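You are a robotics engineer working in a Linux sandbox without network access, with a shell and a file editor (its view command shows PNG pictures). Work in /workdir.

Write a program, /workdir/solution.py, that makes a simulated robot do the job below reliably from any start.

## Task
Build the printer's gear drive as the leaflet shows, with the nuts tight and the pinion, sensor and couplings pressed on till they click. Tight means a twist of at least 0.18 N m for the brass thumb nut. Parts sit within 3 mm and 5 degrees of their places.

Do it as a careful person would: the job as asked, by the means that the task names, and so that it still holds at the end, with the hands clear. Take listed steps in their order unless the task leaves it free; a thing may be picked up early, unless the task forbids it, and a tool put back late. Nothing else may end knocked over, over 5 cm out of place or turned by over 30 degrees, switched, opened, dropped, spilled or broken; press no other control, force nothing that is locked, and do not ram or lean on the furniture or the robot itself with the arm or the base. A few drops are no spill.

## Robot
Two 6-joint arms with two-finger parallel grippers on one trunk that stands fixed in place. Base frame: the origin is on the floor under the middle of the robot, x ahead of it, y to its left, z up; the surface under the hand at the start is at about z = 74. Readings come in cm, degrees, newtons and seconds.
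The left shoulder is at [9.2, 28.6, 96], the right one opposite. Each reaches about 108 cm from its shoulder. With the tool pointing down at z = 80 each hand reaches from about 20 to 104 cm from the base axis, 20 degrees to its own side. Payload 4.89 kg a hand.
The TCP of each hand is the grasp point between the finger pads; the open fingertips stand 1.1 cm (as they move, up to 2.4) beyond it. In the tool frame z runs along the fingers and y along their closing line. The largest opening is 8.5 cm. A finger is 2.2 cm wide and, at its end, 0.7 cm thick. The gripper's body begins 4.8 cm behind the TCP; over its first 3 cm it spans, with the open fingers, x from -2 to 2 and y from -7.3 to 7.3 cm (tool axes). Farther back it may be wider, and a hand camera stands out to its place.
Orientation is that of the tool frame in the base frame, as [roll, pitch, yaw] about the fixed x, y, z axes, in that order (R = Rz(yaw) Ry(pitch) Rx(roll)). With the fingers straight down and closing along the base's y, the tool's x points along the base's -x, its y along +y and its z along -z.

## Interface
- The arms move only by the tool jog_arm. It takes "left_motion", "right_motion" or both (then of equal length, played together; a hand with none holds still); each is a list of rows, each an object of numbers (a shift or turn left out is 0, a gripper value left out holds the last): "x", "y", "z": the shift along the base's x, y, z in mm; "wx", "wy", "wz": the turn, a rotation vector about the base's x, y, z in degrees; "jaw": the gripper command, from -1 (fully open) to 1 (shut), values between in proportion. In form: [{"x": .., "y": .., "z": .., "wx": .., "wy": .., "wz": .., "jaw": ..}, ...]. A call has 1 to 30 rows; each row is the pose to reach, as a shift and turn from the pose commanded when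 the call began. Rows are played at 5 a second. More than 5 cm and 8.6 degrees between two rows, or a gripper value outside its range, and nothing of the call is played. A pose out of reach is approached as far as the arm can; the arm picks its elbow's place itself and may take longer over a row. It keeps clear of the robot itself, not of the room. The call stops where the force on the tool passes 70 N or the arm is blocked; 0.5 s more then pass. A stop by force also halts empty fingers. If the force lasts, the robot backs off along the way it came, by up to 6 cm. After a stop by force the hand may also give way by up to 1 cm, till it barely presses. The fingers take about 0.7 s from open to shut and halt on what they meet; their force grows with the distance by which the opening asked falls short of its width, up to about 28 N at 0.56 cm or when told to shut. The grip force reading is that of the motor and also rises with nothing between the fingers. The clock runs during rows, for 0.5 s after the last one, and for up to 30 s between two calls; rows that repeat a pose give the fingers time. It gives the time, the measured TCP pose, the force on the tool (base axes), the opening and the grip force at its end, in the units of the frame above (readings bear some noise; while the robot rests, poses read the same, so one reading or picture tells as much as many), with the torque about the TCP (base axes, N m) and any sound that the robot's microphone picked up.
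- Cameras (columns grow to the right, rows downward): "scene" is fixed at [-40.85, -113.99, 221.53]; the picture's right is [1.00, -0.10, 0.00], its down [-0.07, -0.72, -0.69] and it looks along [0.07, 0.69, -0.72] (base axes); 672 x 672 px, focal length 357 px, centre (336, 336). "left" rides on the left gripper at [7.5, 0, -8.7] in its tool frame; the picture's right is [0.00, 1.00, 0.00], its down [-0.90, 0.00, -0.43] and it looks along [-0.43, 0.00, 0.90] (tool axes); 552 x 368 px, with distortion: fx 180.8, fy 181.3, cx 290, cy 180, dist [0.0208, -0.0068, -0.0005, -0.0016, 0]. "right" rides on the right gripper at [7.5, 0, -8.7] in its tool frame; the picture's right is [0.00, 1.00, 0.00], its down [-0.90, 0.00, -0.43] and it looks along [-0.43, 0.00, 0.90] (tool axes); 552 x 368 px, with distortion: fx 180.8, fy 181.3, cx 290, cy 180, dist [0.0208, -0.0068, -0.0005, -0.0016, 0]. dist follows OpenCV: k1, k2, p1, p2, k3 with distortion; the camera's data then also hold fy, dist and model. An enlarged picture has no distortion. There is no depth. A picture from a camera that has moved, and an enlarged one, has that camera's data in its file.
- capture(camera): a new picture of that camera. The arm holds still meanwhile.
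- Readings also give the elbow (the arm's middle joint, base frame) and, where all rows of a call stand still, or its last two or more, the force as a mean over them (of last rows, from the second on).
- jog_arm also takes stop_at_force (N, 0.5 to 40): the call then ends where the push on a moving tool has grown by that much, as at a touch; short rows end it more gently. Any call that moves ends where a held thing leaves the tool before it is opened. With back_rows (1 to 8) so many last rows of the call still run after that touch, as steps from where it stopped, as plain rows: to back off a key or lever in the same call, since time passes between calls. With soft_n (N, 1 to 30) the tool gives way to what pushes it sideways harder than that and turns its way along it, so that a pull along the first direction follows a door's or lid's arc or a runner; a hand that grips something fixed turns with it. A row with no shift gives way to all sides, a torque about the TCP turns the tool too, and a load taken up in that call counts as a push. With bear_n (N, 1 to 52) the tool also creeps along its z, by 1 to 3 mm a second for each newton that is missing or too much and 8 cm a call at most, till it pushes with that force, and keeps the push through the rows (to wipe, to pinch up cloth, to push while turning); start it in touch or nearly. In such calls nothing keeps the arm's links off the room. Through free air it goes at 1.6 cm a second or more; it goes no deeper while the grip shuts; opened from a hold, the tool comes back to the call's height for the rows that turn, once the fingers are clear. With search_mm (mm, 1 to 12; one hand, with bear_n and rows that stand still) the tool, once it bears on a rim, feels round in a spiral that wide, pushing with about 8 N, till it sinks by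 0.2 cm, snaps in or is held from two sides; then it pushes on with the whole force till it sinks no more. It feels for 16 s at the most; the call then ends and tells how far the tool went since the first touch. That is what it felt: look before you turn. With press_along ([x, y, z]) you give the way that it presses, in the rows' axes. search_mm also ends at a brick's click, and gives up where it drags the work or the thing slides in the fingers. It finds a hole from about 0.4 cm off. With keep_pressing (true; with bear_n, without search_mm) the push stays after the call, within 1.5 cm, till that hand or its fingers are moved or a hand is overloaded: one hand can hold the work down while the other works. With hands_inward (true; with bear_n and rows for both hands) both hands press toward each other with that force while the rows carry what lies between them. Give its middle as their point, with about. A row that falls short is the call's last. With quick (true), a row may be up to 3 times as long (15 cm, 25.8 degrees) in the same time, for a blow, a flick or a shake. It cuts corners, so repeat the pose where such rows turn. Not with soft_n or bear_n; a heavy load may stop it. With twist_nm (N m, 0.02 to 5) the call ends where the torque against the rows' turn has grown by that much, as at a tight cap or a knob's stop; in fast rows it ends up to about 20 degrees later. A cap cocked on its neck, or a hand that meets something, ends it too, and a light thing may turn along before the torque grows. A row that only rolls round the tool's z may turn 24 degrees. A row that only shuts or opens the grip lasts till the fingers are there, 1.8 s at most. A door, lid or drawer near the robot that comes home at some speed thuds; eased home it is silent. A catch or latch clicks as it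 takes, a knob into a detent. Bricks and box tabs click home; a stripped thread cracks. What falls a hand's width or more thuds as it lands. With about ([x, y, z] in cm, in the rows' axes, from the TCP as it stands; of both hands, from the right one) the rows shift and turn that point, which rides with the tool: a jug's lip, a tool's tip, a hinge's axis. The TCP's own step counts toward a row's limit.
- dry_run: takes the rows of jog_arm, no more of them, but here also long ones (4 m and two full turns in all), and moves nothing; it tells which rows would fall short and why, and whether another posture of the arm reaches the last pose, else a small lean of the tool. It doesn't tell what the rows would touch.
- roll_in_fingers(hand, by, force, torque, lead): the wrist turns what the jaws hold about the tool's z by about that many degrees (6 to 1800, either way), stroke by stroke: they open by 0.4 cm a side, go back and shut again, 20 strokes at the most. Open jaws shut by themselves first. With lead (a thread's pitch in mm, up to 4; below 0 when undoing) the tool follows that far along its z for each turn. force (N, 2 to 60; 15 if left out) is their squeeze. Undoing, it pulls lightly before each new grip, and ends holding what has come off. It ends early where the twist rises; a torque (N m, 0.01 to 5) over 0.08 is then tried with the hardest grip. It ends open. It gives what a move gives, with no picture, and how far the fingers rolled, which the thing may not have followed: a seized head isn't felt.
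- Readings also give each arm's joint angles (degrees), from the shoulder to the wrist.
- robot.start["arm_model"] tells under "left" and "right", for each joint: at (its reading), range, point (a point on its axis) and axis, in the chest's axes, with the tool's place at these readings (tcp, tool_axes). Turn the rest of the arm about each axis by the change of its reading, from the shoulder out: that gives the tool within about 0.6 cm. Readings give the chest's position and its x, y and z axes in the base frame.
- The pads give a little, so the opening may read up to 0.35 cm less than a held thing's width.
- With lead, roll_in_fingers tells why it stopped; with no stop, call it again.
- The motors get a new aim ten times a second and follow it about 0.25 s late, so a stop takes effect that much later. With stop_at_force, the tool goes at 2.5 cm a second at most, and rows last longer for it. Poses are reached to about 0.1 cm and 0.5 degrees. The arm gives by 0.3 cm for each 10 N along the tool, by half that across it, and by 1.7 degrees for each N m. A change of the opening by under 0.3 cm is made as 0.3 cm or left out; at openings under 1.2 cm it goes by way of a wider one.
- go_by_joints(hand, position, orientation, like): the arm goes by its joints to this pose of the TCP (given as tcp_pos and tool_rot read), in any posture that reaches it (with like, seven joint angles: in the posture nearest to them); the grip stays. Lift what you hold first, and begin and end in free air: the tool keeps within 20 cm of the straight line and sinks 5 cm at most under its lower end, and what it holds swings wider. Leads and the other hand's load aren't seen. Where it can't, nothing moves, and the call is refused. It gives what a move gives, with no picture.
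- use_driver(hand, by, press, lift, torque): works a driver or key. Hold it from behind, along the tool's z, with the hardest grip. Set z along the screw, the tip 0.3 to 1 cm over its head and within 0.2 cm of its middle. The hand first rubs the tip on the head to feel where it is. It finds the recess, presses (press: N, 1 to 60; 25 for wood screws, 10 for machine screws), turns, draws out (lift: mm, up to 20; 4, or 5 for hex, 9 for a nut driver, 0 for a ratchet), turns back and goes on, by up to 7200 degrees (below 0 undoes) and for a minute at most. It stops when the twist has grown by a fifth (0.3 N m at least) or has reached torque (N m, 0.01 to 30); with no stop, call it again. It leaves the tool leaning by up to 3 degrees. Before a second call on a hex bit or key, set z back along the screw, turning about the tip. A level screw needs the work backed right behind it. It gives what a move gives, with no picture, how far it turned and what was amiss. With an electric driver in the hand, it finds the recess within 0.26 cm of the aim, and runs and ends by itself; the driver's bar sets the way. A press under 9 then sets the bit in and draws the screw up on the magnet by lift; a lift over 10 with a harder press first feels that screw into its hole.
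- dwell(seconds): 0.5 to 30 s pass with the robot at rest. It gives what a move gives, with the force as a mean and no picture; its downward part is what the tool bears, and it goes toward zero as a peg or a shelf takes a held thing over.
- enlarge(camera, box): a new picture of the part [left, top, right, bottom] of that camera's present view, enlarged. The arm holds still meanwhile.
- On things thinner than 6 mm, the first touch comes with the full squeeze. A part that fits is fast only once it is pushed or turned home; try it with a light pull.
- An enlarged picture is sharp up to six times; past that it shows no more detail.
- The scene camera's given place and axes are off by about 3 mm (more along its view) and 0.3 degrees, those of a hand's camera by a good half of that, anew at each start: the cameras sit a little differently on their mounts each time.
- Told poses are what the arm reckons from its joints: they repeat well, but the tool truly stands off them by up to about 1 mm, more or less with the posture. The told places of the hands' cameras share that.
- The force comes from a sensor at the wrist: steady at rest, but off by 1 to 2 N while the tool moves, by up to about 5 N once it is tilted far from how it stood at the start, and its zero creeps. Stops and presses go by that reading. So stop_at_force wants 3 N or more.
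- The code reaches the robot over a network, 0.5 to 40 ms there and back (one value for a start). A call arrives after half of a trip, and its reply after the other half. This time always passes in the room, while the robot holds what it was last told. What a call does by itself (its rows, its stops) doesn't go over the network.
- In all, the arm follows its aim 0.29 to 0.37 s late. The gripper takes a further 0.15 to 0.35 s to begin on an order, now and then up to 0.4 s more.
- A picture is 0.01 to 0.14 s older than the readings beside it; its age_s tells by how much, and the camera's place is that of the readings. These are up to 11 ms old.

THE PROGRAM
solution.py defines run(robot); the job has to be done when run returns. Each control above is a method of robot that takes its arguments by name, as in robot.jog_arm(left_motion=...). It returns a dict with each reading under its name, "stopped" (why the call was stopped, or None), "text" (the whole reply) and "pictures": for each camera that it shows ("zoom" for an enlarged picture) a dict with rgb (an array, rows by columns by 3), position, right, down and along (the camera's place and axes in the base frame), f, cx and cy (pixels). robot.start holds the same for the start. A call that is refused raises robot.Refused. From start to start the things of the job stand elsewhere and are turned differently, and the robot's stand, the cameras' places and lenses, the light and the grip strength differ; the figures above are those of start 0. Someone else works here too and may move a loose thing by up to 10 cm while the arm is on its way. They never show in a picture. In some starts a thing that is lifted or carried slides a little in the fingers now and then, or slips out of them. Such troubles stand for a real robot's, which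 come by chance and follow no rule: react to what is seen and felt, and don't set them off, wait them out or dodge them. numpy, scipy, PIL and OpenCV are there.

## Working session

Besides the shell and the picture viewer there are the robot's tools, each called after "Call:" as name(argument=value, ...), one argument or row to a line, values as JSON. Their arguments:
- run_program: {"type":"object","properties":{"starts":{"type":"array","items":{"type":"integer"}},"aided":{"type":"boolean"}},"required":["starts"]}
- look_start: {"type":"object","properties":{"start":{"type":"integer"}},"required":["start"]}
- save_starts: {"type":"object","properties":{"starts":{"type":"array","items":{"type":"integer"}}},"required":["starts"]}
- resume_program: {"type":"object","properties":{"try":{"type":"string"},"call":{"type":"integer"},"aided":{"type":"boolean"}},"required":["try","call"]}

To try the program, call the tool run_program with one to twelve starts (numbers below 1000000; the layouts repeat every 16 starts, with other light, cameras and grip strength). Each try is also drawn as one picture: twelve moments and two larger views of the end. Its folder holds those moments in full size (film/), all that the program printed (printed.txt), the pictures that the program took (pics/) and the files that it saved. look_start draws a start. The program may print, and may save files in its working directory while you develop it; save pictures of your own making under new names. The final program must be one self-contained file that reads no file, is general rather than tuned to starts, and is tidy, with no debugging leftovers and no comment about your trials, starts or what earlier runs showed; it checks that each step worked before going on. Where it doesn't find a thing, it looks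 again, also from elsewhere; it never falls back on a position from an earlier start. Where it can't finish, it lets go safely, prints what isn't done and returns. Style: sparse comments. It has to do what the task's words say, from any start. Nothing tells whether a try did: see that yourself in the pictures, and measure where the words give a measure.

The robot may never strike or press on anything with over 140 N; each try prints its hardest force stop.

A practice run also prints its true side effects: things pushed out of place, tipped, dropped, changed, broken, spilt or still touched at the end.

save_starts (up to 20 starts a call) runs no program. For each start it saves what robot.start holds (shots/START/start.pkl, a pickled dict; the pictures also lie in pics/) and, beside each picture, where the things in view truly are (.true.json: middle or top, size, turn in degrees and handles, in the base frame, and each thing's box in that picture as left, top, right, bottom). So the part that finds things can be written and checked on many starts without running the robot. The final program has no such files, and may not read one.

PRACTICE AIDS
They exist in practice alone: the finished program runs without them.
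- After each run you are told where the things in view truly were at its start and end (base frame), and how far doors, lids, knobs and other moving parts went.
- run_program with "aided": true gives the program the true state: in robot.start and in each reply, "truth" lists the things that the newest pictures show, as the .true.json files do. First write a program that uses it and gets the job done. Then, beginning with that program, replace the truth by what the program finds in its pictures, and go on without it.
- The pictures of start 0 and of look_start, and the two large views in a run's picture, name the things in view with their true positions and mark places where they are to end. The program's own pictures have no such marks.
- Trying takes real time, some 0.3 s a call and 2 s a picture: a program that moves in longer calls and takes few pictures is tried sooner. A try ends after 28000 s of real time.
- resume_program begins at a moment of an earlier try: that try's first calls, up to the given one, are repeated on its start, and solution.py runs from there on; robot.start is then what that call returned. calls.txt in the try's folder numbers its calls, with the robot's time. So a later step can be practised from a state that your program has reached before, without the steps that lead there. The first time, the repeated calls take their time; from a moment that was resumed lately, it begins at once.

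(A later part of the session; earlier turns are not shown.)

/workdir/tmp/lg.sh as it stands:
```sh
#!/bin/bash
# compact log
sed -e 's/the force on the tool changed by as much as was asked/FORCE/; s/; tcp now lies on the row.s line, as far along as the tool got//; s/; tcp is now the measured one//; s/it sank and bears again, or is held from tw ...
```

```bash
cd /workdir; tmp/lg.sh 016_start54 | grep -A200 "== reduction" | grep -v "frame \[" | cut -c1-220 | head -50
```

```text
[244 561s] == reduction reduction
[244 561s] plan ('left', 'seat', 'cost 1.11 w 1.2 tilt 13 lean 0 tip [0.0, 0.0, 1.9]')
[246 565s] examine 1 reduction [71.39, 47.67, 75.09] tilt 11 sc 0.81
[246 565s] plan ('left', 'seat', 'cost 1.05 w 1.2 tilt 11 lean 0 tip [0.0, 0.0, 1.9]')
[248 568s] examine 2 reduction [71.37, 47.69, 75.73] tilt 10 sc 0.75
[248 568s] plan ('left', 'seat', 'cost 1.05 w 1.2 tilt 10 lean 0 tip [0.0, 0.0, 1.9]')
[250 576s] left {'stop_at_force': 6} [71.48, 48.24, 78.56] F [0.4, -0.5, -0.1] Tz 0.02 w 2.2 
[252 579s] left {} [71.49, 48.24, 82.64] F [0.1, -0.4, -0.6] Tz 0.01 w 0.0 the held thing left the tool
[252 579s] !! pick it slipped out of the fingers
[254 582s] review []
[256 586s] found reduction [71.37, 48.11, 75.29] tilt 10 sc 0.87 missing 0
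[256 586s] plan ('left', 'seat', 'cost 1.16 w 1.2 tilt 10 lean 0 tip [0.0, 0.0, 1.9]')
[258 590s] examine 1 reduction [71.43, 48.1, 75.2] tilt 10 sc 0.84
[258 590s] plan ('left', 'seat', 'cost 1.10 w 1.2 tilt 10 lean 0 tip [0.0, 0.0, 1.9]')
[260 593s] examine 2 reduction [71.42, 48.1, 75.71] tilt 9 sc 0.77
[260 593s] plan ('left', 'seat', 'cost 1.20 w 1.2 tilt 9 lean 0 tip [0.0, 0.0, 1.9]')
[262 600s] left {'stop_at_force': 6} [71.51, 48.61, 78.65] F [-0.2, -0.6, 0.1] Tz 0.03 w 2.17 
[268 611s] INJECTED [0.05, 6.13, 14.0]
[268 611s] !! fit_part it slipped out of the fingers
[270 613s] review ['reduction [80.61, 20.19, 76.78] tilt 113 sc 0.86']
[270 613s] found reduction [80.61, 20.19, 76.78] tilt 113 sc 0.86 missing 0
[270 613s] plan ('left', 'lay', 'cost 11.97 w 4.7 tilt 55 lean 60 tip [0.34, 0.0, 0.5]')
[272 622s] examine 1 reduction [80.74, 20.56, 75.95] tilt 120 sc 0.85
[272 622s] plan ('left', 'lay', 'cost 12.04 w 4.7 tilt 45 lean 75 tip [0.09, 0.0, 0.29]')
[274 629s] examine 2 reduction [80.73, 20.57, 75.77] tilt 120 sc 0.84
[274 629s] plan ('left', 'lay', 'cost 12.18 w 4.7 tilt 46 lean 75 tip [0.01, 0.0, -0.0]')
[276 636s] left {'stop_at_force': 6} [81.2, 20.79, 77.84] F [0.8, -1.4, -0.1] Tz -0.11 w 5.62 
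[281 647s] load w 4.71 [0.01, 0.01, 0.02] [0.1, -0.9, -0.3]
[283 651s] left {'stop_at_force': 3} [62.3, 0.96, 77.55] F [-0.4, -1.6, 0.5] Tz 0.05 w 4.71 
[285 654s] released [-19.69, -3.9, -1.32] tilt 45
[285 654s] found reduction [61.79, -0.98, 76.65] tilt 45 sc 0.60 missing 0
[285 654s] plan ('left', 'seat', 'cost 2.00 w 1.2 tilt 45 lean 0 tip [0.0, 0.0, 2.0]')
[287 656s] examine 1 reduction [61.49, -0.6, 75.12] tilt 168 sc 0.79
[287 656s] plan None
[287 656s] !! pick it can't be gripped as it lies
[289 667s] review []
[289 667s] found reduction [61.49, -0.6, 75.12] tilt 168 sc 0.79 missing 0
[289 667s] plan None
[291 669s] examine 1 reduction [61.61, -0.69, 76.0] tilt 168 sc 0.76
[291 669s] plan None
[291 669s] !! pick it can't be gripped as it lies
[293 673s] review []
[293 673s] found reduction [61.61, -0.69, 76.0] tilt 168 sc 0.76 missing 0
[293 673s] plan None
[295 675s] examine 1 reduction [61.68, -0.68, 76.01] tilt 170 sc 0.77
[295 675s] plan None
[295 675s] !! pick it can't be gripped as it lies
[297 678s] review []
[297 678s] found reduction [61.68, -0.68, 76.01] tilt 170 sc 0.77 missing 0
[297 678s] plan None
```

```bash
cd /workdir/tmp && python3 rv.py 016_start54 287 295 2>&1 | tail -3; cp m0.png m1.png; python3 rv.py 016_start50 567 570 576 585 2>&1 | tail -3
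```

```text
(no output)
```

View /workdir/tmp/m1.png

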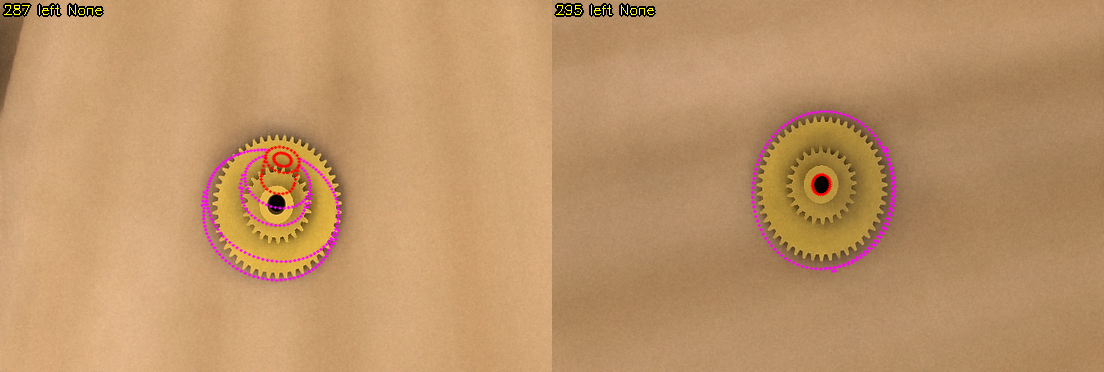

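View /workdir/tmp/m0.png

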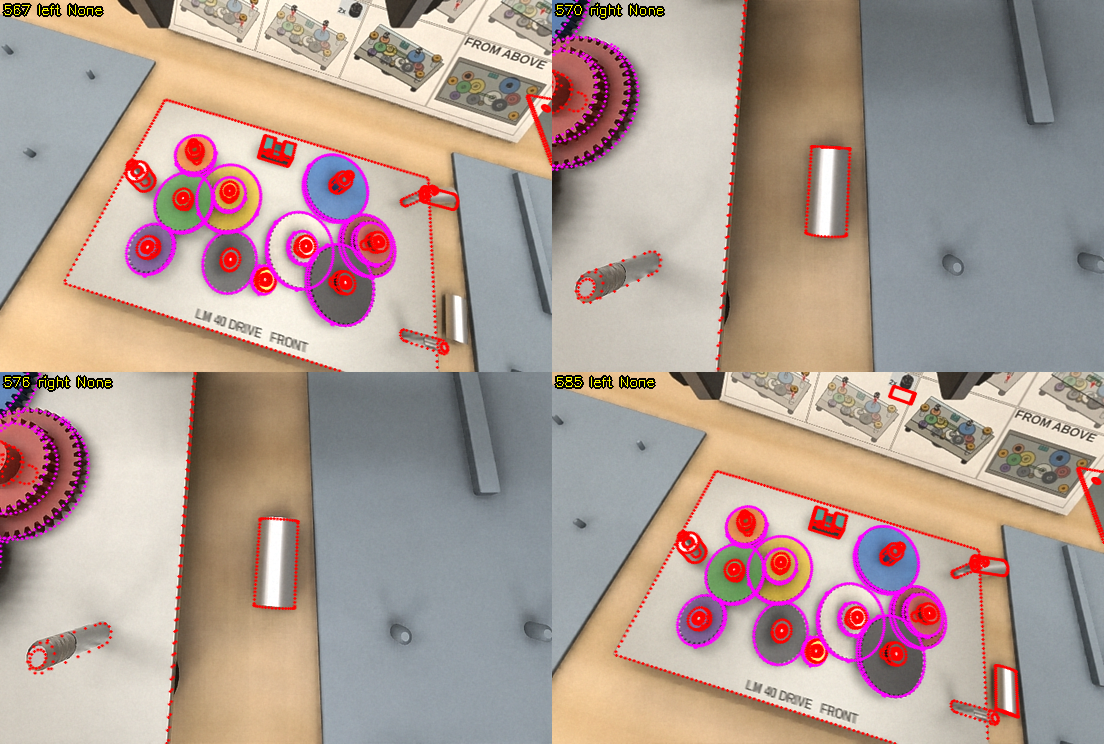

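```bash
cd /workdir; tmp/lg.sh 016_start52 | grep -A400 "== sleeve left" | grep -v "frame \[\| plan (\|stop_at_force" | cut -c1-200 | head -75
```

```text
[442 978s] == sleeve left stud
[444 983s] examine 1 sleeve [75.26, -16.72, 76.0] tilt 0 sc 0.96
[446 987s] examine 2 sleeve [75.29, -16.71, 76.0] tilt 0 sc 0.82
[454 1003s] INJECTED [-0.57, 8.3, 13.7]
[454 1003s] !! fit_part it slipped out of the fingers
[456 1006s] review ['sleeve [80.03, 6.27, 79.86] tilt 30 sc 0.51']
[456 1006s] found sleeve [80.03, 6.27, 79.86] tilt 30 sc 0.51 missing 0
[458 1017s] examine 1 sleeve [79.53, 6.31, 80.88] tilt 41 sc 0.53
[460 1021s] examine 2 GONE sleeve [79.53, 6.31, 80.88] tilt 41 sc 0.53
[460 1021s] !! pick it isn't where it was seen
[462 1025s] review ['sleeve [79.85, 6.22, 81.06] tilt 29 sc 0.52']
[462 1025s] found sleeve [79.85, 6.22, 81.06] tilt 29 sc 0.52 missing 0
[464 1033s] examine 1 sleeve [79.57, 6.21, 82.04] tilt 36 sc 0.50
[466 1036s] examine 2 GONE sleeve [79.57, 6.21, 82.04] tilt 36 sc 0.50
[466 1036s] !! pick it isn't where it was seen
[468 1041s] review ['sleeve [79.77, 6.08, 81.03] tilt 16 sc 0.68']
[468 1041s] found sleeve [79.77, 6.08, 81.03] tilt 16 sc 0.68 missing 0
[470 1046s] examine 1 sleeve [80.03, 6.14, 79.45] tilt 16 sc 0.74
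[472 1050s] examine 2 sleeve [80.3, 6.41, 79.11] tilt 0 sc 0.93
[478 1062s] load w 1.32 [-0.01, 0.01, -0.08] [0.0, 0.3, -0.0]
[480 1074s] left SEARCH [81.89, 14.25, 80.75] F [-0.4, 0.9, 1.0] Tz 0.02 w 1.32 went [-0.01, 0.05, -2.78] | SANK
[482 1077s] released [0.03, 10.69, -0.12] tilt 1
[484 1079s] verified sleeve 0.68 absent [('sleeve', 0.21)]
[484 1079s] == sleeve back stud
[487 1087s] examine 1 sleeve [76.3, -21.51, 76.0] tilt 0 sc 0.96
[489 1089s] examine 2 sleeve [76.33, -21.53, 76.0] tilt 0 sc 0.78
[497 1102s] INJECTED [2.75, -12.84, 13.73]
[497 1102s] !! fit_part it slipped out of the fingers
[500 1110s] review []
[500 1110s] found sleeve [81.22, -14.75, 75.57] tilt 82 sc 0.50 missing 0
[502 1120s] examine 1 sleeve [81.17, -14.33, 76.0] tilt 0 sc 0.80
[505 1130s] examine 1 GONE sleeve [81.17, -14.33, 76.0] tilt 0 sc 0.80
[505 1130s] !! pick it isn't where it was seen
[508 1138s] review []
[508 1138s] found sleeve [77.78, -41.63, 74.69] tilt 92 sc 0.52 missing 0
[511 1148s] examine 1 GONE sleeve [77.78, -41.63, 74.69] tilt 92 sc 0.52
[511 1148s] !! pick it isn't where it was seen
[514 1156s] review []
[517 1163s] found sleeve [72.16, -46.49, 75.01] tilt 78 sc 0.64 missing 0
[519 1166s] examine 1 sleeve [72.11, -46.44, 74.71] tilt 90 sc 0.74
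[521 1171s] examine 2 sleeve [72.09, -46.48, 74.7] tilt 90 sc 0.68
[527 1184s] load w 1.28 [-0.01, -0.0, -0.01] [0.1, -1.3, -0.1]
[531 1191s] released [-15.87, -3.66, -2.91] tilt 0
[531 1191s] found sleeve [66.0, 0.04, 75.49] tilt 0 sc 0.60 missing 0
[533 1194s] examine 1 sleeve [66.08, 0.05, 75.4] tilt 0 sc 0.97
[535 1196s] examine 2 sleeve [66.1, 0.05, 75.4] tilt 0 sc 0.85
[541 1208s] load w 1.28 [-0.02, -0.01, -0.04] [-0.3, -0.4, -0.0]
[543 1219s] right SEARCH [86.24, -6.52, 81.09] F [1.3, 0.0, 1.4] Tz 0.01 w 1.28 went [-0.04, -0.06, 0.0] | SANK
[545 1222s] released [4.36, -10.24, 0.04] tilt 1
[547 1224s] verified sleeve 0.75 absent [('sleeve', 0.22)]
[547 1224s] == sleeve front stud
[549 1230s] examine 1 sleeve [81.17, -14.33, 76.0] tilt 0 sc 0.96
[551 1232s] examine 2 sleeve [81.17, -14.36, 76.09] tilt 1 sc 0.81
[559 1247s] INJECTED [-2.57, -13.92, 13.47]
[559 1247s] !! fit_part it slipped out of the fingers
[561 1249s] review []
[590 1312s] !! find it wasn't found
[593 1318s] review []
[622 1379s] !! find it wasn't found
[625 1386s] review []
[636 1405s] found sleeve [77.92, 0.18, 79.01] tilt 90 sc 0.46 missing 0
[638 1418s] examine 1 GONE sleeve [77.92, 0.18, 79.01] tilt 90 sc 0.46
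[638 1418s] !! pick it isn't where it was seen
[641 1430s] review []
[648 1441s] found sleeve [77.97, -0.75, 77.71] tilt 90 sc 0.47 missing 0
[648 1441s] plan None
[650 1451s] examine 1 sleeve [78.33, -0.71, 78.39] tilt 86 sc 0.46
[650 1451s] plan None
[650 1451s] !! pick it can't be gripped as it lies
[653 1462s] review []
[682 1518s] !! find it wasn't found
[682 1518s] !! mount the sleeve couldn't be fitted
[683 1520s] end cpu 311 MB 237
```

```bash
cd /workdir; tmp/lg.sh 016_start58 | grep -A400 "== sleeve left" | grep -v "frame \[\| plan (\|stop_at_force" | cut -c1-200 | head -50
```

```text
[312 707s] == sleeve left stud
[315 717s] examine 1 sleeve [80.81, -30.23, 76.0] tilt 0 sc 0.98
[317 720s] examine 2 sleeve [80.84, -30.22, 76.0] tilt 0 sc 0.81
[325 736s] INJECTED [-0.24, 9.56, 13.68]
[325 736s] !! fit_part it slipped out of the fingers
[328 746s] review ['sleeve [85.62, -3.48, 78.42] tilt 1 sc 0.82']
[328 746s] found sleeve [85.62, -3.48, 78.42] tilt 1 sc 0.82 missing 0
[330 750s] examine 1 sleeve [85.39, -3.39, 78.99] tilt 0 sc 0.76
[332 753s] examine 2 sleeve [85.34, -3.37, 79.23] tilt 0 sc 0.84
[338 768s] load w 1.27 [0.02, -0.01, 0.02] [-0.1, 0.4, 0.0]
[340 777s] left SEARCH [86.51, 4.56, 80.7] F [0.6, 0.3, 3.0] Tz -0.01 w 1.27 went [0.04, -0.02, -2.8] | SANK
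[342 780s] released [0.03, 10.56, -0.05] tilt 1
[344 783s] verified sleeve 0.64 absent [('sleeve', 0.23)]
[344 783s] == sleeve back stud
[347 791s] examine 1 sleeve [88.09, -49.97, 75.4] tilt 0 sc 0.97
[349 793s] examine 2 sleeve [88.08, -49.99, 75.5] tilt 0 sc 0.88
[357 809s] INJECTED [4.2, -11.8, 13.52]
[357 809s] !! fit_part it slipped out of the fingers
[360 818s] review []
[390 873s] found sleeve [79.5, -35.24, 76.02] tilt 1 sc 0.84 missing 1
[393 879s] examine 1 sleeve [79.49, -35.24, 76.0] tilt 0 sc 0.98
[395 881s] examine 2 sleeve [79.49, -35.21, 76.14] tilt 1 sc 0.86
[401 892s] load w 1.27 [0.01, -0.01, 0.05] [-0.2, 0.2, 0.0]
[403 902s] right SEARCH [91.07, -16.6, 81.1] F [-0.9, -0.5, -0.1] Tz -0.03 w 1.27 went [0.04, 0.05, 0.0] | SANK
[405 905s] released [4.41, -10.22, 0.14] tilt 0
[407 907s] verified sleeve 0.71 absent [('sleeve', 0.16)]
[407 907s] == sleeve front stud
[436 952s] !! find it wasn't found
[439 958s] review []
[468 1003s] !! find it wasn't found
[471 1009s] review []
[500 1080s] !! find it wasn't found
[503 1087s] review []
[532 1135s] !! find it wasn't found
[535 1141s] review []
[564 1188s] !! find it wasn't found
[567 1195s] review []
[596 1260s] !! find it wasn't found
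[596 1260s] !! mount the sleeve couldn't be fitted
[597 1263s] end cpu 173 MB 231
```

```bash
cd /workdir/tmp && python3 rv.py 016_start52 456 458 460 502 505 564 -r 2>&1 | tail -3; cp m0.png m1.png; python3 rv.py 016_start58 360 363 2>&1 | tail -3
```

```text
(no output)
```

View /workdir/tmp/m1.png

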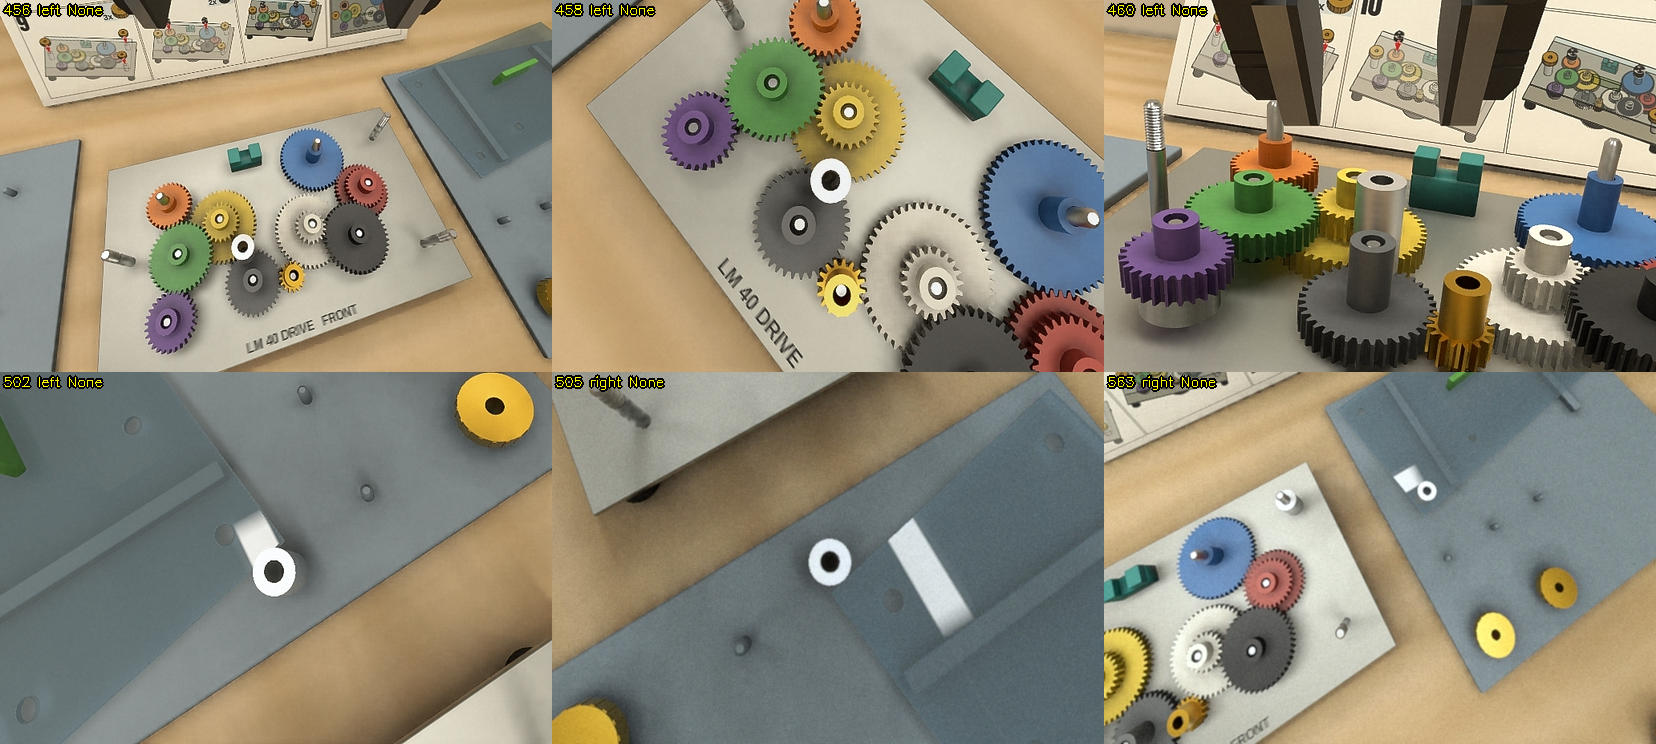

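View /workdir/tmp/m0.png

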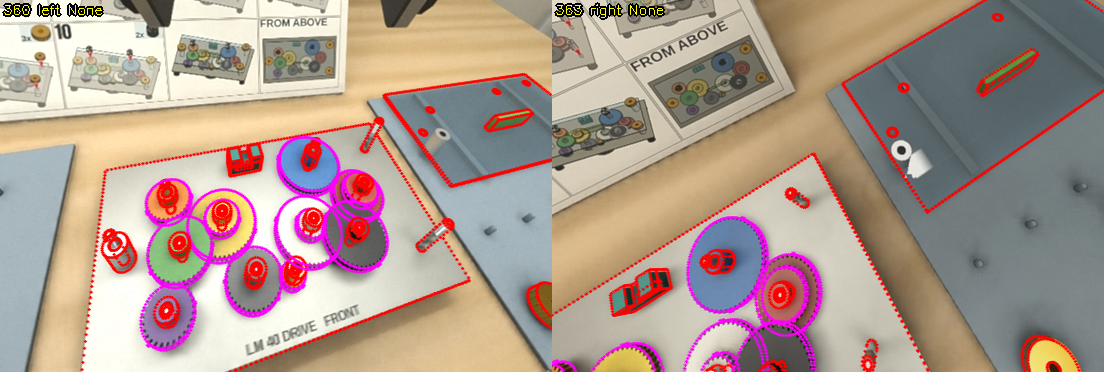

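```bash
cd /workdir; tmp/lg.sh 016_start59 | grep -A400 "== nut back" | grep -v " plan (" | cut -c1-230 | head -70
```

```text
[416 1173s] == nut back stud
[418 1176s] examine 1 nut [61.33, -19.61, 74.75] tilt 0 sc 0.91
[420 1179s] examine 2 nut [61.32, -19.63, 74.84] tilt 2 sc 0.85
[422 1184s] left {'stop_at_force': 6} [61.39, -19.56, 76.86] F [0.1, 0.1, 1.4] Tz 0.02 w 3.65 
[428 1194s] INJECTED [0.33, -13.15, 12.5]
[428 1194s] !! fit_part it slipped out of the fingers
[430 1196s] frame [81.81, 8.77] 0.34 sc 0.63
[430 1196s] review ['nut [81.63, 19.32, 80.99] tilt 10 sc 0.70']
[430 1196s] found nut [81.63, 19.32, 80.99] tilt 10 sc 0.70 missing -1
[432 1199s] examine 1 nut [81.69, 19.34, 80.94] tilt 7 sc 0.91
[434 1202s] examine 2 nut [81.71, 19.36, 80.89] tilt 4 sc 0.81
[436 1208s] left {'stop_at_force': 6} [81.51, 19.26, 82.9] F [-0.4, -0.2, 0.6] Tz 0.01 w 3.61 
[439 1215s] !! travel the arm was stopped on its way
[440 1217s] left {} [86.17, -1.02, 88.55] F [0.2, -0.2, 1.0] Tz 0.03 w 0.0 the held thing left the tool
[441 1220s] !! travel it slipped out of the fingers
[443 1223s] frame [81.81, 8.77] 0.34 sc 0.11
[445 1226s] frame [81.81, 8.77] 0.34 sc 0.14
[445 1226s] find_frame 0.29 [103.06, 17.92, 77.0]
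[445 1226s] review ['nut [87.04, -0.22, 80.85] tilt 0 sc 0.87']
[445 1226s] found nut [87.04, -0.22, 80.85] tilt 0 sc 0.87 missing 0
[447 1233s] examine 1 nut [87.02, -0.2, 80.76] tilt 0 sc 0.91
[450 1244s] examine 1 nut [87.12, -0.16, 80.74] tilt 0 sc 0.88
[452 1249s] examine 2 nut [87.11, -0.17, 80.81] tilt 0 sc 0.85
[454 1255s] right {'stop_at_force': 6} [86.8, -0.39, 82.86] F [0.0, -0.4, 0.1] Tz 0.0 w 3.65 
[457 1261s] !! travel the arm was stopped on its way
[459 1264s] right {} [75.97, -0.75, 85.48] F [0.3, 0.3, -0.2] Tz -0.01 w 0.0 the held thing left the tool
[459 1264s] !! travel it slipped out of the fingers
[462 1272s] frame [81.81, 8.77] 0.34 sc 0.11
[464 1275s] frame [81.81, 8.77] 0.34 sc 0.15
[464 1275s] find_frame 0.31 [102.69, 8.67, 77.0]
[464 1275s] review ['nut [81.83, 0.01, 80.86] tilt 1 sc 0.88']
[464 1275s] found nut [81.83, 0.01, 80.86] tilt 1 sc 0.88 missing 0
[466 1281s] examine 1 nut [81.82, 0.03, 80.74] tilt 0 sc 0.91
[468 1285s] examine 2 nut [81.83, 0.04, 80.9] tilt 0 sc 0.84
[470 1293s] left {'stop_at_force': 6} [81.61, -0.1, 82.88] F [-0.9, 0.2, 1.1] Tz 0.02 w 3.57 
[473 1298s] left {} [85.03, -0.84, 86.87] F [0.1, 0.4, 0.5] Tz 0.02 w 0.0 the held thing left the tool
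[473 1298s] !! travel it slipped out of the fingers
[475 1300s] frame [81.81, 8.77] 0.34 sc 0.11
[477 1303s] frame [81.81, 8.77] 0.34 sc 0.15
[477 1303s] find_frame 0.31 [102.78, 8.65, 77.0]
[477 1303s] review ['nut [84.77, -0.28, 80.8] tilt 2 sc 0.88']
[477 1303s] found nut [84.77, -0.28, 80.8] tilt 2 sc 0.88 missing 0
[479 1309s] examine 1 nut [84.73, -0.22, 80.74] tilt 0 sc 0.91
[481 1314s] examine 2 nut [84.74, -0.21, 80.89] tilt 0 sc 0.81
[483 1321s] left {'stop_at_force': 6} [84.41, -0.15, 82.98] F [-0.1, -0.3, 0.9] Tz 0.04 w 3.61 
[486 1326s] left {} [86.18, -1.08, 86.32] F [0.8, 0.0, 1.2] Tz 0.01 w 0.0 the held thing left the tool
[486 1326s] !! travel it slipped out of the fingers
[488 1328s] frame [81.81, 8.77] 0.34 sc 0.12
[490 1332s] frame [81.81, 8.77] 0.34 sc 0.14
[490 1332s] find_frame 0.3 [103.09, 17.9, 77.0]
[490 1332s] review ['nut [86.97, -0.66, 80.85] tilt 0 sc 0.86']
[490 1332s] found nut [86.97, -0.66, 80.85] tilt 0 sc 0.86 missing 0
[492 1337s] examine 1 GONE nut [86.97, -0.66, 80.85] tilt 0 sc 0.86
[492 1337s] !! pick it isn't where it was seen
[492 1337s] !! mount the nut couldn't be fitted
[493 1342s] end cpu 228 MB 206
```

```bash
cd /workdir; tmp/lg.sh 016_start53 | grep -A400 "== nut front" | grep -v " plan (\|frame \[" | cut -c1-230 | head -70
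```

```text
[777 2092s] == nut front stud
[779 2096s] examine 1 nut [66.03, 1.12, 75.31] tilt 90 sc 0.59
[782 2112s] examine 1 nut [65.98, 1.13, 75.31] tilt 90 sc 0.61
[784 2121s] examine 2 nut [65.99, 1.13, 75.31] tilt 90 sc 0.67
[786 2127s] left {'stop_at_force': 6} [65.55, 2.68, 76.98] F [0.3, -1.9, -0.8] Tz 0.03 w 3.65 
[790 2135s] load w 2.55 [-0.04, 0.01, 0.02] [0.0, -0.2, 0.0]
[792 2138s] left {'stop_at_force': 3} [65.6, -1.67, 76.38] F [2.0, -1.9, 3.1] Tz 0.39 w 2.55 
[794 2142s] released [-15.66, 1.04, -3.01] tilt 0
[797 2151s] examine 1 nut [66.03, -0.06, 74.75] tilt 0 sc 0.86
[799 2153s] examine 2 nut [66.05, -0.03, 74.75] tilt 0 sc 0.83
[801 2159s] right {'stop_at_force': 6} [66.03, -0.08, 76.8] F [0.3, -0.1, -0.3] Tz 0.0 w 3.57 
[805 2166s] right {} [76.27, -10.64, 85.44] F [0.0, -0.7, -0.3] Tz -0.02 w 3.77 heard: thud
[807 2168s] INJECTED [-5.25, -9.38, 12.46]
[807 2168s] !! fit_part it slipped out of the fingers
[809 2170s] review ['nut [72.18, -3.51, 74.75] tilt 4 sc 0.91']
[809 2170s] found nut [72.18, -3.51, 74.75] tilt 4 sc 0.91 missing 0
[811 2172s] examine 1 nut [72.22, -3.53, 74.27] tilt 0 sc 0.89
[813 2176s] examine 2 nut [72.22, -3.54, 74.29] tilt 0 sc 0.73
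[815 2183s] right {'stop_at_force': 6} [72.21, -3.57, 76.53] F [0.5, -0.6, -0.3] Tz 0.02 w 3.6 
[819 2189s] load w 2.61 [-0.03, -0.0, 0.0] [-0.0, 0.8, 0.0]
[821 2203s] right SEARCH [76.98, -11.52, 82.62] F [0.3, -0.6, 0.2] Tz 0.01 w 2.61 went [-0.08, -0.02, -0.01] | SANK
[823 2204s] load w 2.61 [-0.02, -0.0, 0.03] [-0.1, 1.4, 0.0]
[825 2213s] right SEARCH [77.04, -11.45, 82.62] F [-0.4, -1.1, 0.3] Tz 0.02 w 2.61 went [0.07, 0.09, 0.0] | SANK
[827 2214s] load w 2.61 [-0.02, -0.0, 0.02] [-0.0, 0.3, 0.0]
[829 2223s] right SEARCH [77.07, -11.44, 82.59] F [-0.4, -1.5, 0.6] Tz -0.01 w 2.61 went [0.11, 0.03, 0.0] | SANK
[830 2224s] !! lower_on it didn't go on
[833 2228s] load w 2.61 [-0.01, -0.0, 0.01] [-0.1, -0.3, 0.0]
[835 2232s] right {'stop_at_force': 3} [65.84, -0.08, 76.91] F [-0.2, -0.6, -0.9] Tz 0.01 w 2.61 
[837 2235s] released [-15.69, 1.11, -3.19] tilt 0
[839 2238s] review ['nut [66.04, 0.03, 74.56] tilt 0 sc 0.60']
[839 2238s] found nut [66.04, 0.03, 74.56] tilt 0 sc 0.60 missing 0
[841 2240s] examine 1 nut [65.93, -0.08, 74.29] tilt 0 sc 0.83
[843 2243s] examine 2 nut [65.94, -0.08, 74.33] tilt 0 sc 0.71
[845 2249s] right {'stop_at_force': 6} [65.93, -0.17, 76.69] F [0.3, -0.4, -0.5] Tz 0.02 w 3.65 
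[849 2256s] load w 2.52 [-0.01, -0.0, 0.08] [-0.0, 1.2, 0.0]
[851 2264s] right SEARCH [77.12, -11.45, 82.81] F [-0.5, -1.3, -0.1] Tz 0.0 w 2.52 went [0.05, 0.07, 0.0] | SANK
[853 2266s] load w 2.52 [-0.02, -0.0, 0.03] [-0.1, 0.6, 0.0]
[855 2275s] right SEARCH [77.05, -11.57, 82.82] F [-0.3, 0.3, -0.1] Tz 0.01 w 2.52 went [0.06, -0.11, -0.01] | SANK
[857 2277s] load w 2.52 [-0.02, -0.0, 0.02] [-0.0, 0.5, 0.0]
[859 2289s] right SEARCH [76.97, -11.52, 82.77] F [1.1, 0.1, -0.7] Tz 0.03 w 2.52 went [-0.04, 0.02, -0.02] | SANK
[860 2291s] !! lower_on it didn't go on
[863 2295s] load w 2.52 [-0.01, -0.0, 0.01] [-0.1, 0.2, 0.0]
[865 2299s] right {'stop_at_force': 3} [65.79, -0.07, 77.19] F [-0.4, -0.9, -0.7] Tz 0.03 w 2.52 
[867 2302s] released [-15.75, 1.11, -3.09] tilt 0
[869 2304s] review ['nut [65.99, 0.02, 74.66] tilt 0 sc 0.60']
[869 2304s] found nut [65.99, 0.02, 74.66] tilt 0 sc 0.60 missing 0
[871 2306s] examine 1 nut [65.87, -0.03, 74.75] tilt 180 sc 0.74
[874 2317s] examine 1 nut [65.87, -0.03, 74.75] tilt 180 sc 0.76
[876 2323s] examine 2 nut [65.87, -0.02, 74.23] tilt 0 sc 0.74
[879 2335s] examine 1 nut [65.87, -0.05, 74.75] tilt 180 sc 0.76
[881 2342s] examine 2 nut [65.88, -0.05, 74.2] tilt 0 sc 0.73
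[883 2347s] examine 2 nut [65.9, -0.05, 74.29] tilt 0 sc 0.70
[885 2353s] right {'stop_at_force': 6} [65.9, -0.11, 76.59] F [-0.2, -0.1, -0.2] Tz 0.01 w 3.6 
[889 2360s] load w 2.52 [-0.03, -0.0, -0.0] [-0.1, 1.5, 0.0]
[891 2369s] right SEARCH [76.91, -11.55, 82.68] F [0.4, 0.0, -0.2] Tz 0.02 w 2.52 went [-0.06, -0.05, -0.03] | SANK
[893 2372s] released [-4.46, -10.24, 2.64] tilt 0
[893 2372s] !! approach the place can't be reached
[895 2374s] review ['nut [77.04, -11.53, 80.37] tilt 0 sc 0.83']
[895 2374s] found nut [77.04, -11.53, 80.37] tilt 0 sc 0.83 missing 0
[897 2376s] examine 1 nut [77.06, -11.53, 80.24] tilt 0 sc 0.88
[899 2379s] examine 2 nut [77.08, -11.54, 80.35] tilt 0 sc 0.79
[901 2386s] right {'stop_at_force': 6} [76.75, -11.6, 82.64] F [-0.1, -0.6, 0.0] Tz 0.01 w 3.65 
[905 2392s] load w 2.52 [-0.03, -0.0, 0.01] [-0.0, 1.5, 0.0]
[907 2400s] right SEARCH [76.82, -11.52, 82.61] F [-1.0, -1.3, 0.2] Tz 0.0 w 2.52 went [0.07, 0.06, -0.02] | SANK
[909 2402s] load w 2.52 [-0.02, -0.0, 0.02] [-0.1, 0.5, 0.0]
[911 2410s] right SEARCH [76.78, -11.51, 82.58] F [-0.7, -1.2, 0.9] Tz 0.0 w 2.52 went [0.09, 0.04, -0.01] | SANK
[913 2412s] load w 2.52 [-0.02, -0.0, 0.01] [-0.1, 0.4, 0.0]
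[915 2420s] right SEARCH [76.76, -11.51, 82.55] F [-0.9, -1.3, 0.7] Tz 0.0 w 2.52 went [0.08, 0.08, -0.01] | SANK
[916 2421s] !! lower_on it didn't go on
[919 2425s] load w 2.52 [-0.01, -0.0, 0.01] [-0.1, 0.1, 0.0]
```

```bash
cd /workdir; tmp/lg.sh 016_start56 | grep -A400 "== nut front" | grep -v " plan (\|frame \[\|stop_at_f\| load w" | cut -c1-200 | head -80; grep -n "^43[6-9]\|^ *43[6-9]" runs/016_start59/calls.txt | cut -c1-400
```

```text
[551 1508s] == nut front stud
[553 1512s] examine 1 nut [68.33, -47.81, 74.75] tilt 0 sc 0.87
[555 1515s] examine 2 nut [68.34, -47.79, 74.75] tilt 0 sc 0.77
[561 1528s] right {} [76.28, -17.79, 85.37] F [0.0, 0.6, -2.3] Tz 0.0 w 3.72 heard: thud
[563 1530s] INJECTED [-5.59, -11.55, 12.44]
[563 1530s] !! fit_part it slipped out of the fingers
[565 1532s] review []
[567 1534s] found nut [75.73, -22.94, 75.33] tilt 3 sc 0.93 missing 0
[569 1538s] examine 1 nut [75.75, -22.94, 75.35] tilt 0 sc 0.91
[571 1541s] examine 2 nut [75.72, -22.94, 75.48] tilt 2 sc 0.85
[579 1569s] right SEARCH [78.34, -15.61, 83.93] F [1.1, 0.8, -0.5] Tz 0.0 w 2.52 went [0.37, 1.06, -0.83] | SANK
[583 1577s] right SEARCH [77.59, -16.88, 84.11] F [0.3, 0.4, -1.3] Tz 0.0 w 2.52 went [-0.27, -0.14, -0.62] | SANK
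[587 1590s] right SEARCH [77.5, -16.88, 84.1] F [0.3, 0.4, -1.2] Tz 0.0 w 2.52 went [-0.33, -0.18, -0.64] | SANK
[588 1591s] !! lower_on it didn't go on
[595 1602s] released [-15.61, 6.42, -2.47] tilt 0
[597 1604s] review ['nut [66.0, -0.03, 75.29] tilt 0 sc 0.60']
[597 1604s] found nut [66.0, -0.03, 75.29] tilt 0 sc 0.60 missing 0
[599 1606s] examine 1 nut [66.14, 0.41, 74.75] tilt 0 sc 0.80
[601 1609s] examine 2 nut [66.16, 0.42, 74.75] tilt 0 sc 0.82
[609 1629s] right SEARCH [77.37, -16.38, 83.42] F [0.6, 1.3, -1.2] Tz 0.0 w 2.6 went [-0.01, 0.0, 0.0] | SANK
[611 1632s] released [-4.4, -10.18, 3.66] tilt 0
[615 1702s] roll_in_fingers right {'hand': 'right', 'by': 1800, 'force': 20, 'torque': 0.27, 'lead': 1.0} [77.38, -16.37, 83.1] F [-0.1, 0.7, -2.1] Tz 0.0 w 3.88 fingers rolled: 1060.0 | strokes: 7
[618 1774s] roll_in_fingers right {'hand': 'right', 'by': 1800, 'force': 20, 'torque': 0.27, 'lead': 1.0} [77.32, -16.41, 82.87] F [0.0, 0.7, -2.0] Tz -0.01 w 3.84 fingers rolled: 1060.0 | strokes: 7
[621 1794s] roll_in_fingers right {'hand': 'right', 'by': 1800, 'force': 20, 'torque': 0.27, 'lead': 1.0} [77.36, -16.4, 82.87] F [0.2, 0.5, -1.9] Tz 0.0 w 3.84 fingers rolled: 62.0 | strokes: 3 | sto
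[624 1797s] verified nut 0.83 absent [('coupling', 0.1)]
[624 1797s] == coupling fuser
[626 1801s] examine 1 coupling [70.34, -52.67, 74.85] tilt 0 sc 0.96
[628 1803s] examine 2 coupling [70.35, -52.65, 74.85] tilt 0 sc 0.89
[636 1821s] INJECTED [2.6, 6.89, 12.39]
[636 1821s] !! fit_part it slipped out of the fingers
[638 1822s] review ['coupling [82.42, -5.57, 80.93] tilt 1 sc 0.85']
[638 1822s] found coupling [82.42, -5.57, 80.93] tilt 1 sc 0.85 missing 0
[640 1826s] examine 1 coupling [82.4, -5.57, 80.91] tilt 0 sc 0.94
[642 1830s] examine 2 GONE coupling [82.4, -5.57, 80.91] tilt 0 sc 0.94
[642 1830s] !! pick it isn't where it was seen
[644 1833s] review ['coupling [82.4, -5.59, 80.94] tilt 1 sc 0.85']
[644 1833s] found coupling [82.4, -5.59, 80.94] tilt 1 sc 0.85 missing 0
[646 1836s] examine 1 coupling [82.39, -5.55, 80.89] tilt 0 sc 0.93
[648 1840s] examine 2 GONE coupling [82.39, -5.55, 80.89] tilt 0 sc 0.93
[648 1840s] !! pick it isn't where it was seen
[650 1843s] review ['coupling [82.41, -5.62, 80.93] tilt 1 sc 0.86']
[650 1843s] found coupling [82.41, -5.62, 80.93] tilt 1 sc 0.86 missing 0
[652 1846s] examine 1 coupling [82.43, -5.59, 80.91] tilt 0 sc 0.95
[654 1850s] examine 2 GONE coupling [82.43, -5.59, 80.91] tilt 0 sc 0.95
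[654 1850s] !! pick it isn't where it was seen
[656 1853s] review ['coupling [82.42, -5.58, 80.93] tilt 1 sc 0.85']
[656 1853s] found coupling [82.42, -5.58, 80.93] tilt 1 sc 0.85 missing 0
[658 1856s] examine 1 coupling [82.4, -5.58, 80.92] tilt 0 sc 0.94
[660 1860s] examine 2 GONE coupling [82.4, -5.58, 80.92] tilt 0 sc 0.94
[660 1860s] !! pick it isn't where it was seen
[662 1863s] review ['coupling [82.42, -5.6, 80.94] tilt 1 sc 0.86']
[662 1863s] found coupling [82.42, -5.6, 80.94] tilt 1 sc 0.86 missing 0
[664 1866s] examine 1 coupling [82.4, -5.57, 80.92] tilt 0 sc 0.94
[666 1870s] examine 2 coupling [82.4, -5.62, 81.03] tilt 0 sc 0.71
[674 1888s] right SEARCH [84.22, 1.43, 83.38] F [-0.7, 0.5, -1.5] Tz 0.0 w 1.76 went [0.02, 0.02, -0.26] | SANK
[675 1890s] right {'bear_n': 14} [84.23, 1.45, 83.2] F [-3.9, -1.4, 13.2] Tz 0.01 w 1.76 
[676 1891s] right {'bear_n': 19} [84.2, 1.41, 82.75] F [-5.4, -1.7, 19.2] Tz -0.01 w 1.76 heard: snap
[678 1895s] released [2.68, 7.52, 3.15] tilt 0
[680 1897s] verified coupling 0.87 absent [('coupling', 0.17)]
[680 1897s] == coupling drum
[682 1900s] examine 1 coupling [64.47, -36.18, 74.85] tilt 0 sc 0.96
[684 1902s] examine 2 coupling [64.49, -36.18, 74.85] tilt 0 sc 0.90
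[692 1918s] INJECTED [4.61, -3.08, 12.51]
[692 1918s] !! fit_part it slipped out of the fingers
[694 1920s] review ['coupling [82.73, -13.71, 80.94] tilt 1 sc 0.84']
[694 1920s] found coupling [82.73, -13.71, 80.94] tilt 1 sc 0.84 missing 0
[696 1923s] examine 1 coupling [82.68, -13.62, 80.91] tilt 0 sc 0.94
[698 1926s] examine 2 GONE coupling [82.68, -13.62, 80.91] tilt 0 sc 0.94
[698 1926s] !! pick it isn't where it was seen
[700 1928s] review ['coupling [82.71, -13.66, 80.95] tilt 1 sc 0.87']
[700 1928s] found coupling [82.71, -13.66, 80.95] tilt 1 sc 0.87 missing 0
[702 1932s] examine 1 coupling [82.68, -13.62, 80.94] tilt 0 sc 0.94
[704 1934s] examine 2 GONE coupling [82.68, -13.62, 80.94] tilt 0 sc 0.94
[704 1934s] !! pick it isn't where it was seen
[706 1936s] review ['coupling [82.72, -13.69, 80.96] tilt 1 sc 0.89']
[706 1936s] found coupling [82.72, -13.69, 80.96] tilt 1 sc 0.89 missing 0
[708 1939s] examine 1 coupling [82.69, -13.62, 80.93] tilt 0 sc 0.94
[710 1942s] examine 2 GONE coupling [82.69, -13.62, 80.93] tilt 0 sc 0.94
[710 1942s] !! pick it isn't where it was seen
[712 1944s] review ['coupling [82.7, -13.67, 80.95] tilt 1 sc 0.88']
436:436 1207.9 s jog_arm
437:437 1209.4 s jog_arm
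438:438 1212.2 s jog_arm
439:439 1215.4 s jog_arm
```

```bash
cd /workdir; tmp/lg.sh 016_start55 | grep -A400 "== sleeve left" | grep -v " plan (\|frame \[\|stop_at_f\| load w" | cut -c1-200 | head -40
```

```text
[362 846s] == sleeve left stud
[365 855s] examine 1 sleeve [78.86, -24.9, 76.0] tilt 0 sc 0.95
[367 859s] examine 2 sleeve [78.88, -24.88, 76.0] tilt 0 sc 0.84
[375 875s] INJECTED [-0.17, 10.08, 13.73]
[375 875s] !! fit_part it slipped out of the fingers
[378 884s] review ['sleeve [78.4, -11.6, 75.41] tilt 0 sc 0.84', 'sleeve [78.48, 8.9, 77.69] tilt 90 sc 0.60']
[378 884s] found sleeve [78.48, 8.9, 77.69] tilt 90 sc 0.60 missing 0
[378 884s] plan None
[380 894s] examine 1 sleeve [78.81, 9.52, 77.73] tilt 90 sc 0.69
[380 894s] plan None
[380 894s] !! pick it can't be gripped as it lies
[382 899s] review ['sleeve [78.4, -11.6, 75.41] tilt 0 sc 0.84', 'sleeve [78.81, 9.52, 77.73] tilt 90 sc 0.69']
[382 899s] found sleeve [78.81, 9.52, 77.73] tilt 90 sc 0.69 missing 0
[382 899s] plan None
[384 903s] examine 1 sleeve [78.78, 9.53, 77.76] tilt 90 sc 0.67
[384 903s] plan None
[384 903s] !! pick it can't be gripped as it lies
[386 908s] review ['sleeve [78.4, -11.6, 75.41] tilt 0 sc 0.84', 'sleeve [78.78, 9.53, 77.76] tilt 90 sc 0.67', 'sleeve [78.39, 8.69, 78.98] tilt 90 sc 0.45']
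[386 908s] found sleeve [78.78, 9.53, 77.76] tilt 90 sc 0.67 missing -1
[386 908s] plan None
[388 911s] examine 1 sleeve [78.79, 9.55, 77.78] tilt 90 sc 0.69
[388 911s] plan None
[388 911s] !! pick it can't be gripped as it lies
[390 916s] review ['sleeve [78.4, -11.6, 75.41] tilt 0 sc 0.84', 'sleeve [78.79, 9.55, 77.78] tilt 90 sc 0.69', 'sleeve [78.5, 8.43, 80.2] tilt 90 sc 0.45']
[390 916s] found sleeve [78.5, 8.43, 80.2] tilt 90 sc 0.45 missing -1
[392 919s] examine 1 sleeve [78.58, 9.15, 77.44] tilt 90 sc 0.65
[392 919s] plan None
[392 919s] !! pick it can't be gripped as it lies
[394 929s] review ['sleeve [78.4, -11.6, 75.41] tilt 0 sc 0.84', 'sleeve [78.58, 9.15, 77.44] tilt 90 sc 0.65']
[394 929s] found sleeve [87.0, -20.82, 76.0] tilt 1 sc 0.77 missing 0
[397 938s] examine 1 sleeve [87.03, -20.79, 76.0] tilt 0 sc 0.94
[399 942s] examine 2 sleeve [87.08, -20.79, 76.0] tilt 0 sc 0.80
[407 964s] right SEARCH [82.0, 14.08, 80.88] F [-2.4, -2.3, 1.0] Tz -0.02 w 1.27 went [0.05, 0.05, 0.0] | SANK
[409 968s] released [0.03, 10.59, 0.05] tilt 0
[411 971s] verified sleeve 0.57 absent [('sleeve', 0.22)]
[411 971s] == sleeve back stud
[411 971s] plan None
[414 981s] examine 1 sleeve [78.58, 9.14, 77.49] tilt 90 sc 0.69
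[414 981s] plan None
[414 981s] !! pick it can't be gripped as it lies
```

```bash
cd /workdir/tmp && python3 rv.py 016_start56 640 642 577 581 2>&1 | tail -3; cp m0.png m1.png; python3 rv.py 016_start55 378 384 2>&1 | tail -3; cd ..; tmp/lg.sh 016_start56 | awk -F'[][ ]' '$2>=571 && $2<=590' | cut -c1-200
```

```text
[571 1541s] examine 2 nut [75.72, -22.94, 75.48] tilt 2 sc 0.85
[571 1541s] plan ('right', 'seat', 'cost 1.10 w 2.6 tilt 2 lean 0 tip [0.0, 0.0, 0.4]')
[573 1547s] right {'stop_at_force': 6} [75.76, -22.76, 77.93] F [0.2, 1.2, -1.4] Tz -0.02 w 3.6 FORCE
[577 1554s] load w 2.52 [0.27, -0.18, 0.12] [12.2, -5.5, -0.1]
[577 1554s] frame [81.74, -6.18] 1.0 sc 0.60
[579 1569s] right SEARCH [78.34, -15.61, 83.93] F [1.1, 0.8, -0.5] Tz 0.0 w 2.52 went [0.37, 1.06, -0.83] | SANK
[581 1570s] load w 2.52 [-0.0, 0.0, 0.03] [-0.0, 1.7, 0.0]
[581 1570s] frame [81.73, -6.18] 0.89 sc 0.65
[583 1577s] right SEARCH [77.59, -16.88, 84.11] F [0.3, 0.4, -1.3] Tz 0.0 w 2.52 went [-0.27, -0.14, -0.62] | SANK
[585 1578s] load w 2.52 [-0.0, 0.0, 0.03] [0.0, 1.7, 0.0]
[585 1578s] frame [81.71, -6.19] 0.93 sc 0.64
[587 1590s] right SEARCH [77.5, -16.88, 84.1] F [0.3, 0.4, -1.2] Tz 0.0 w 2.52 went [-0.33, -0.18, -0.64] | SANK
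[588 1591s] !! lower_on it didn't go on
```

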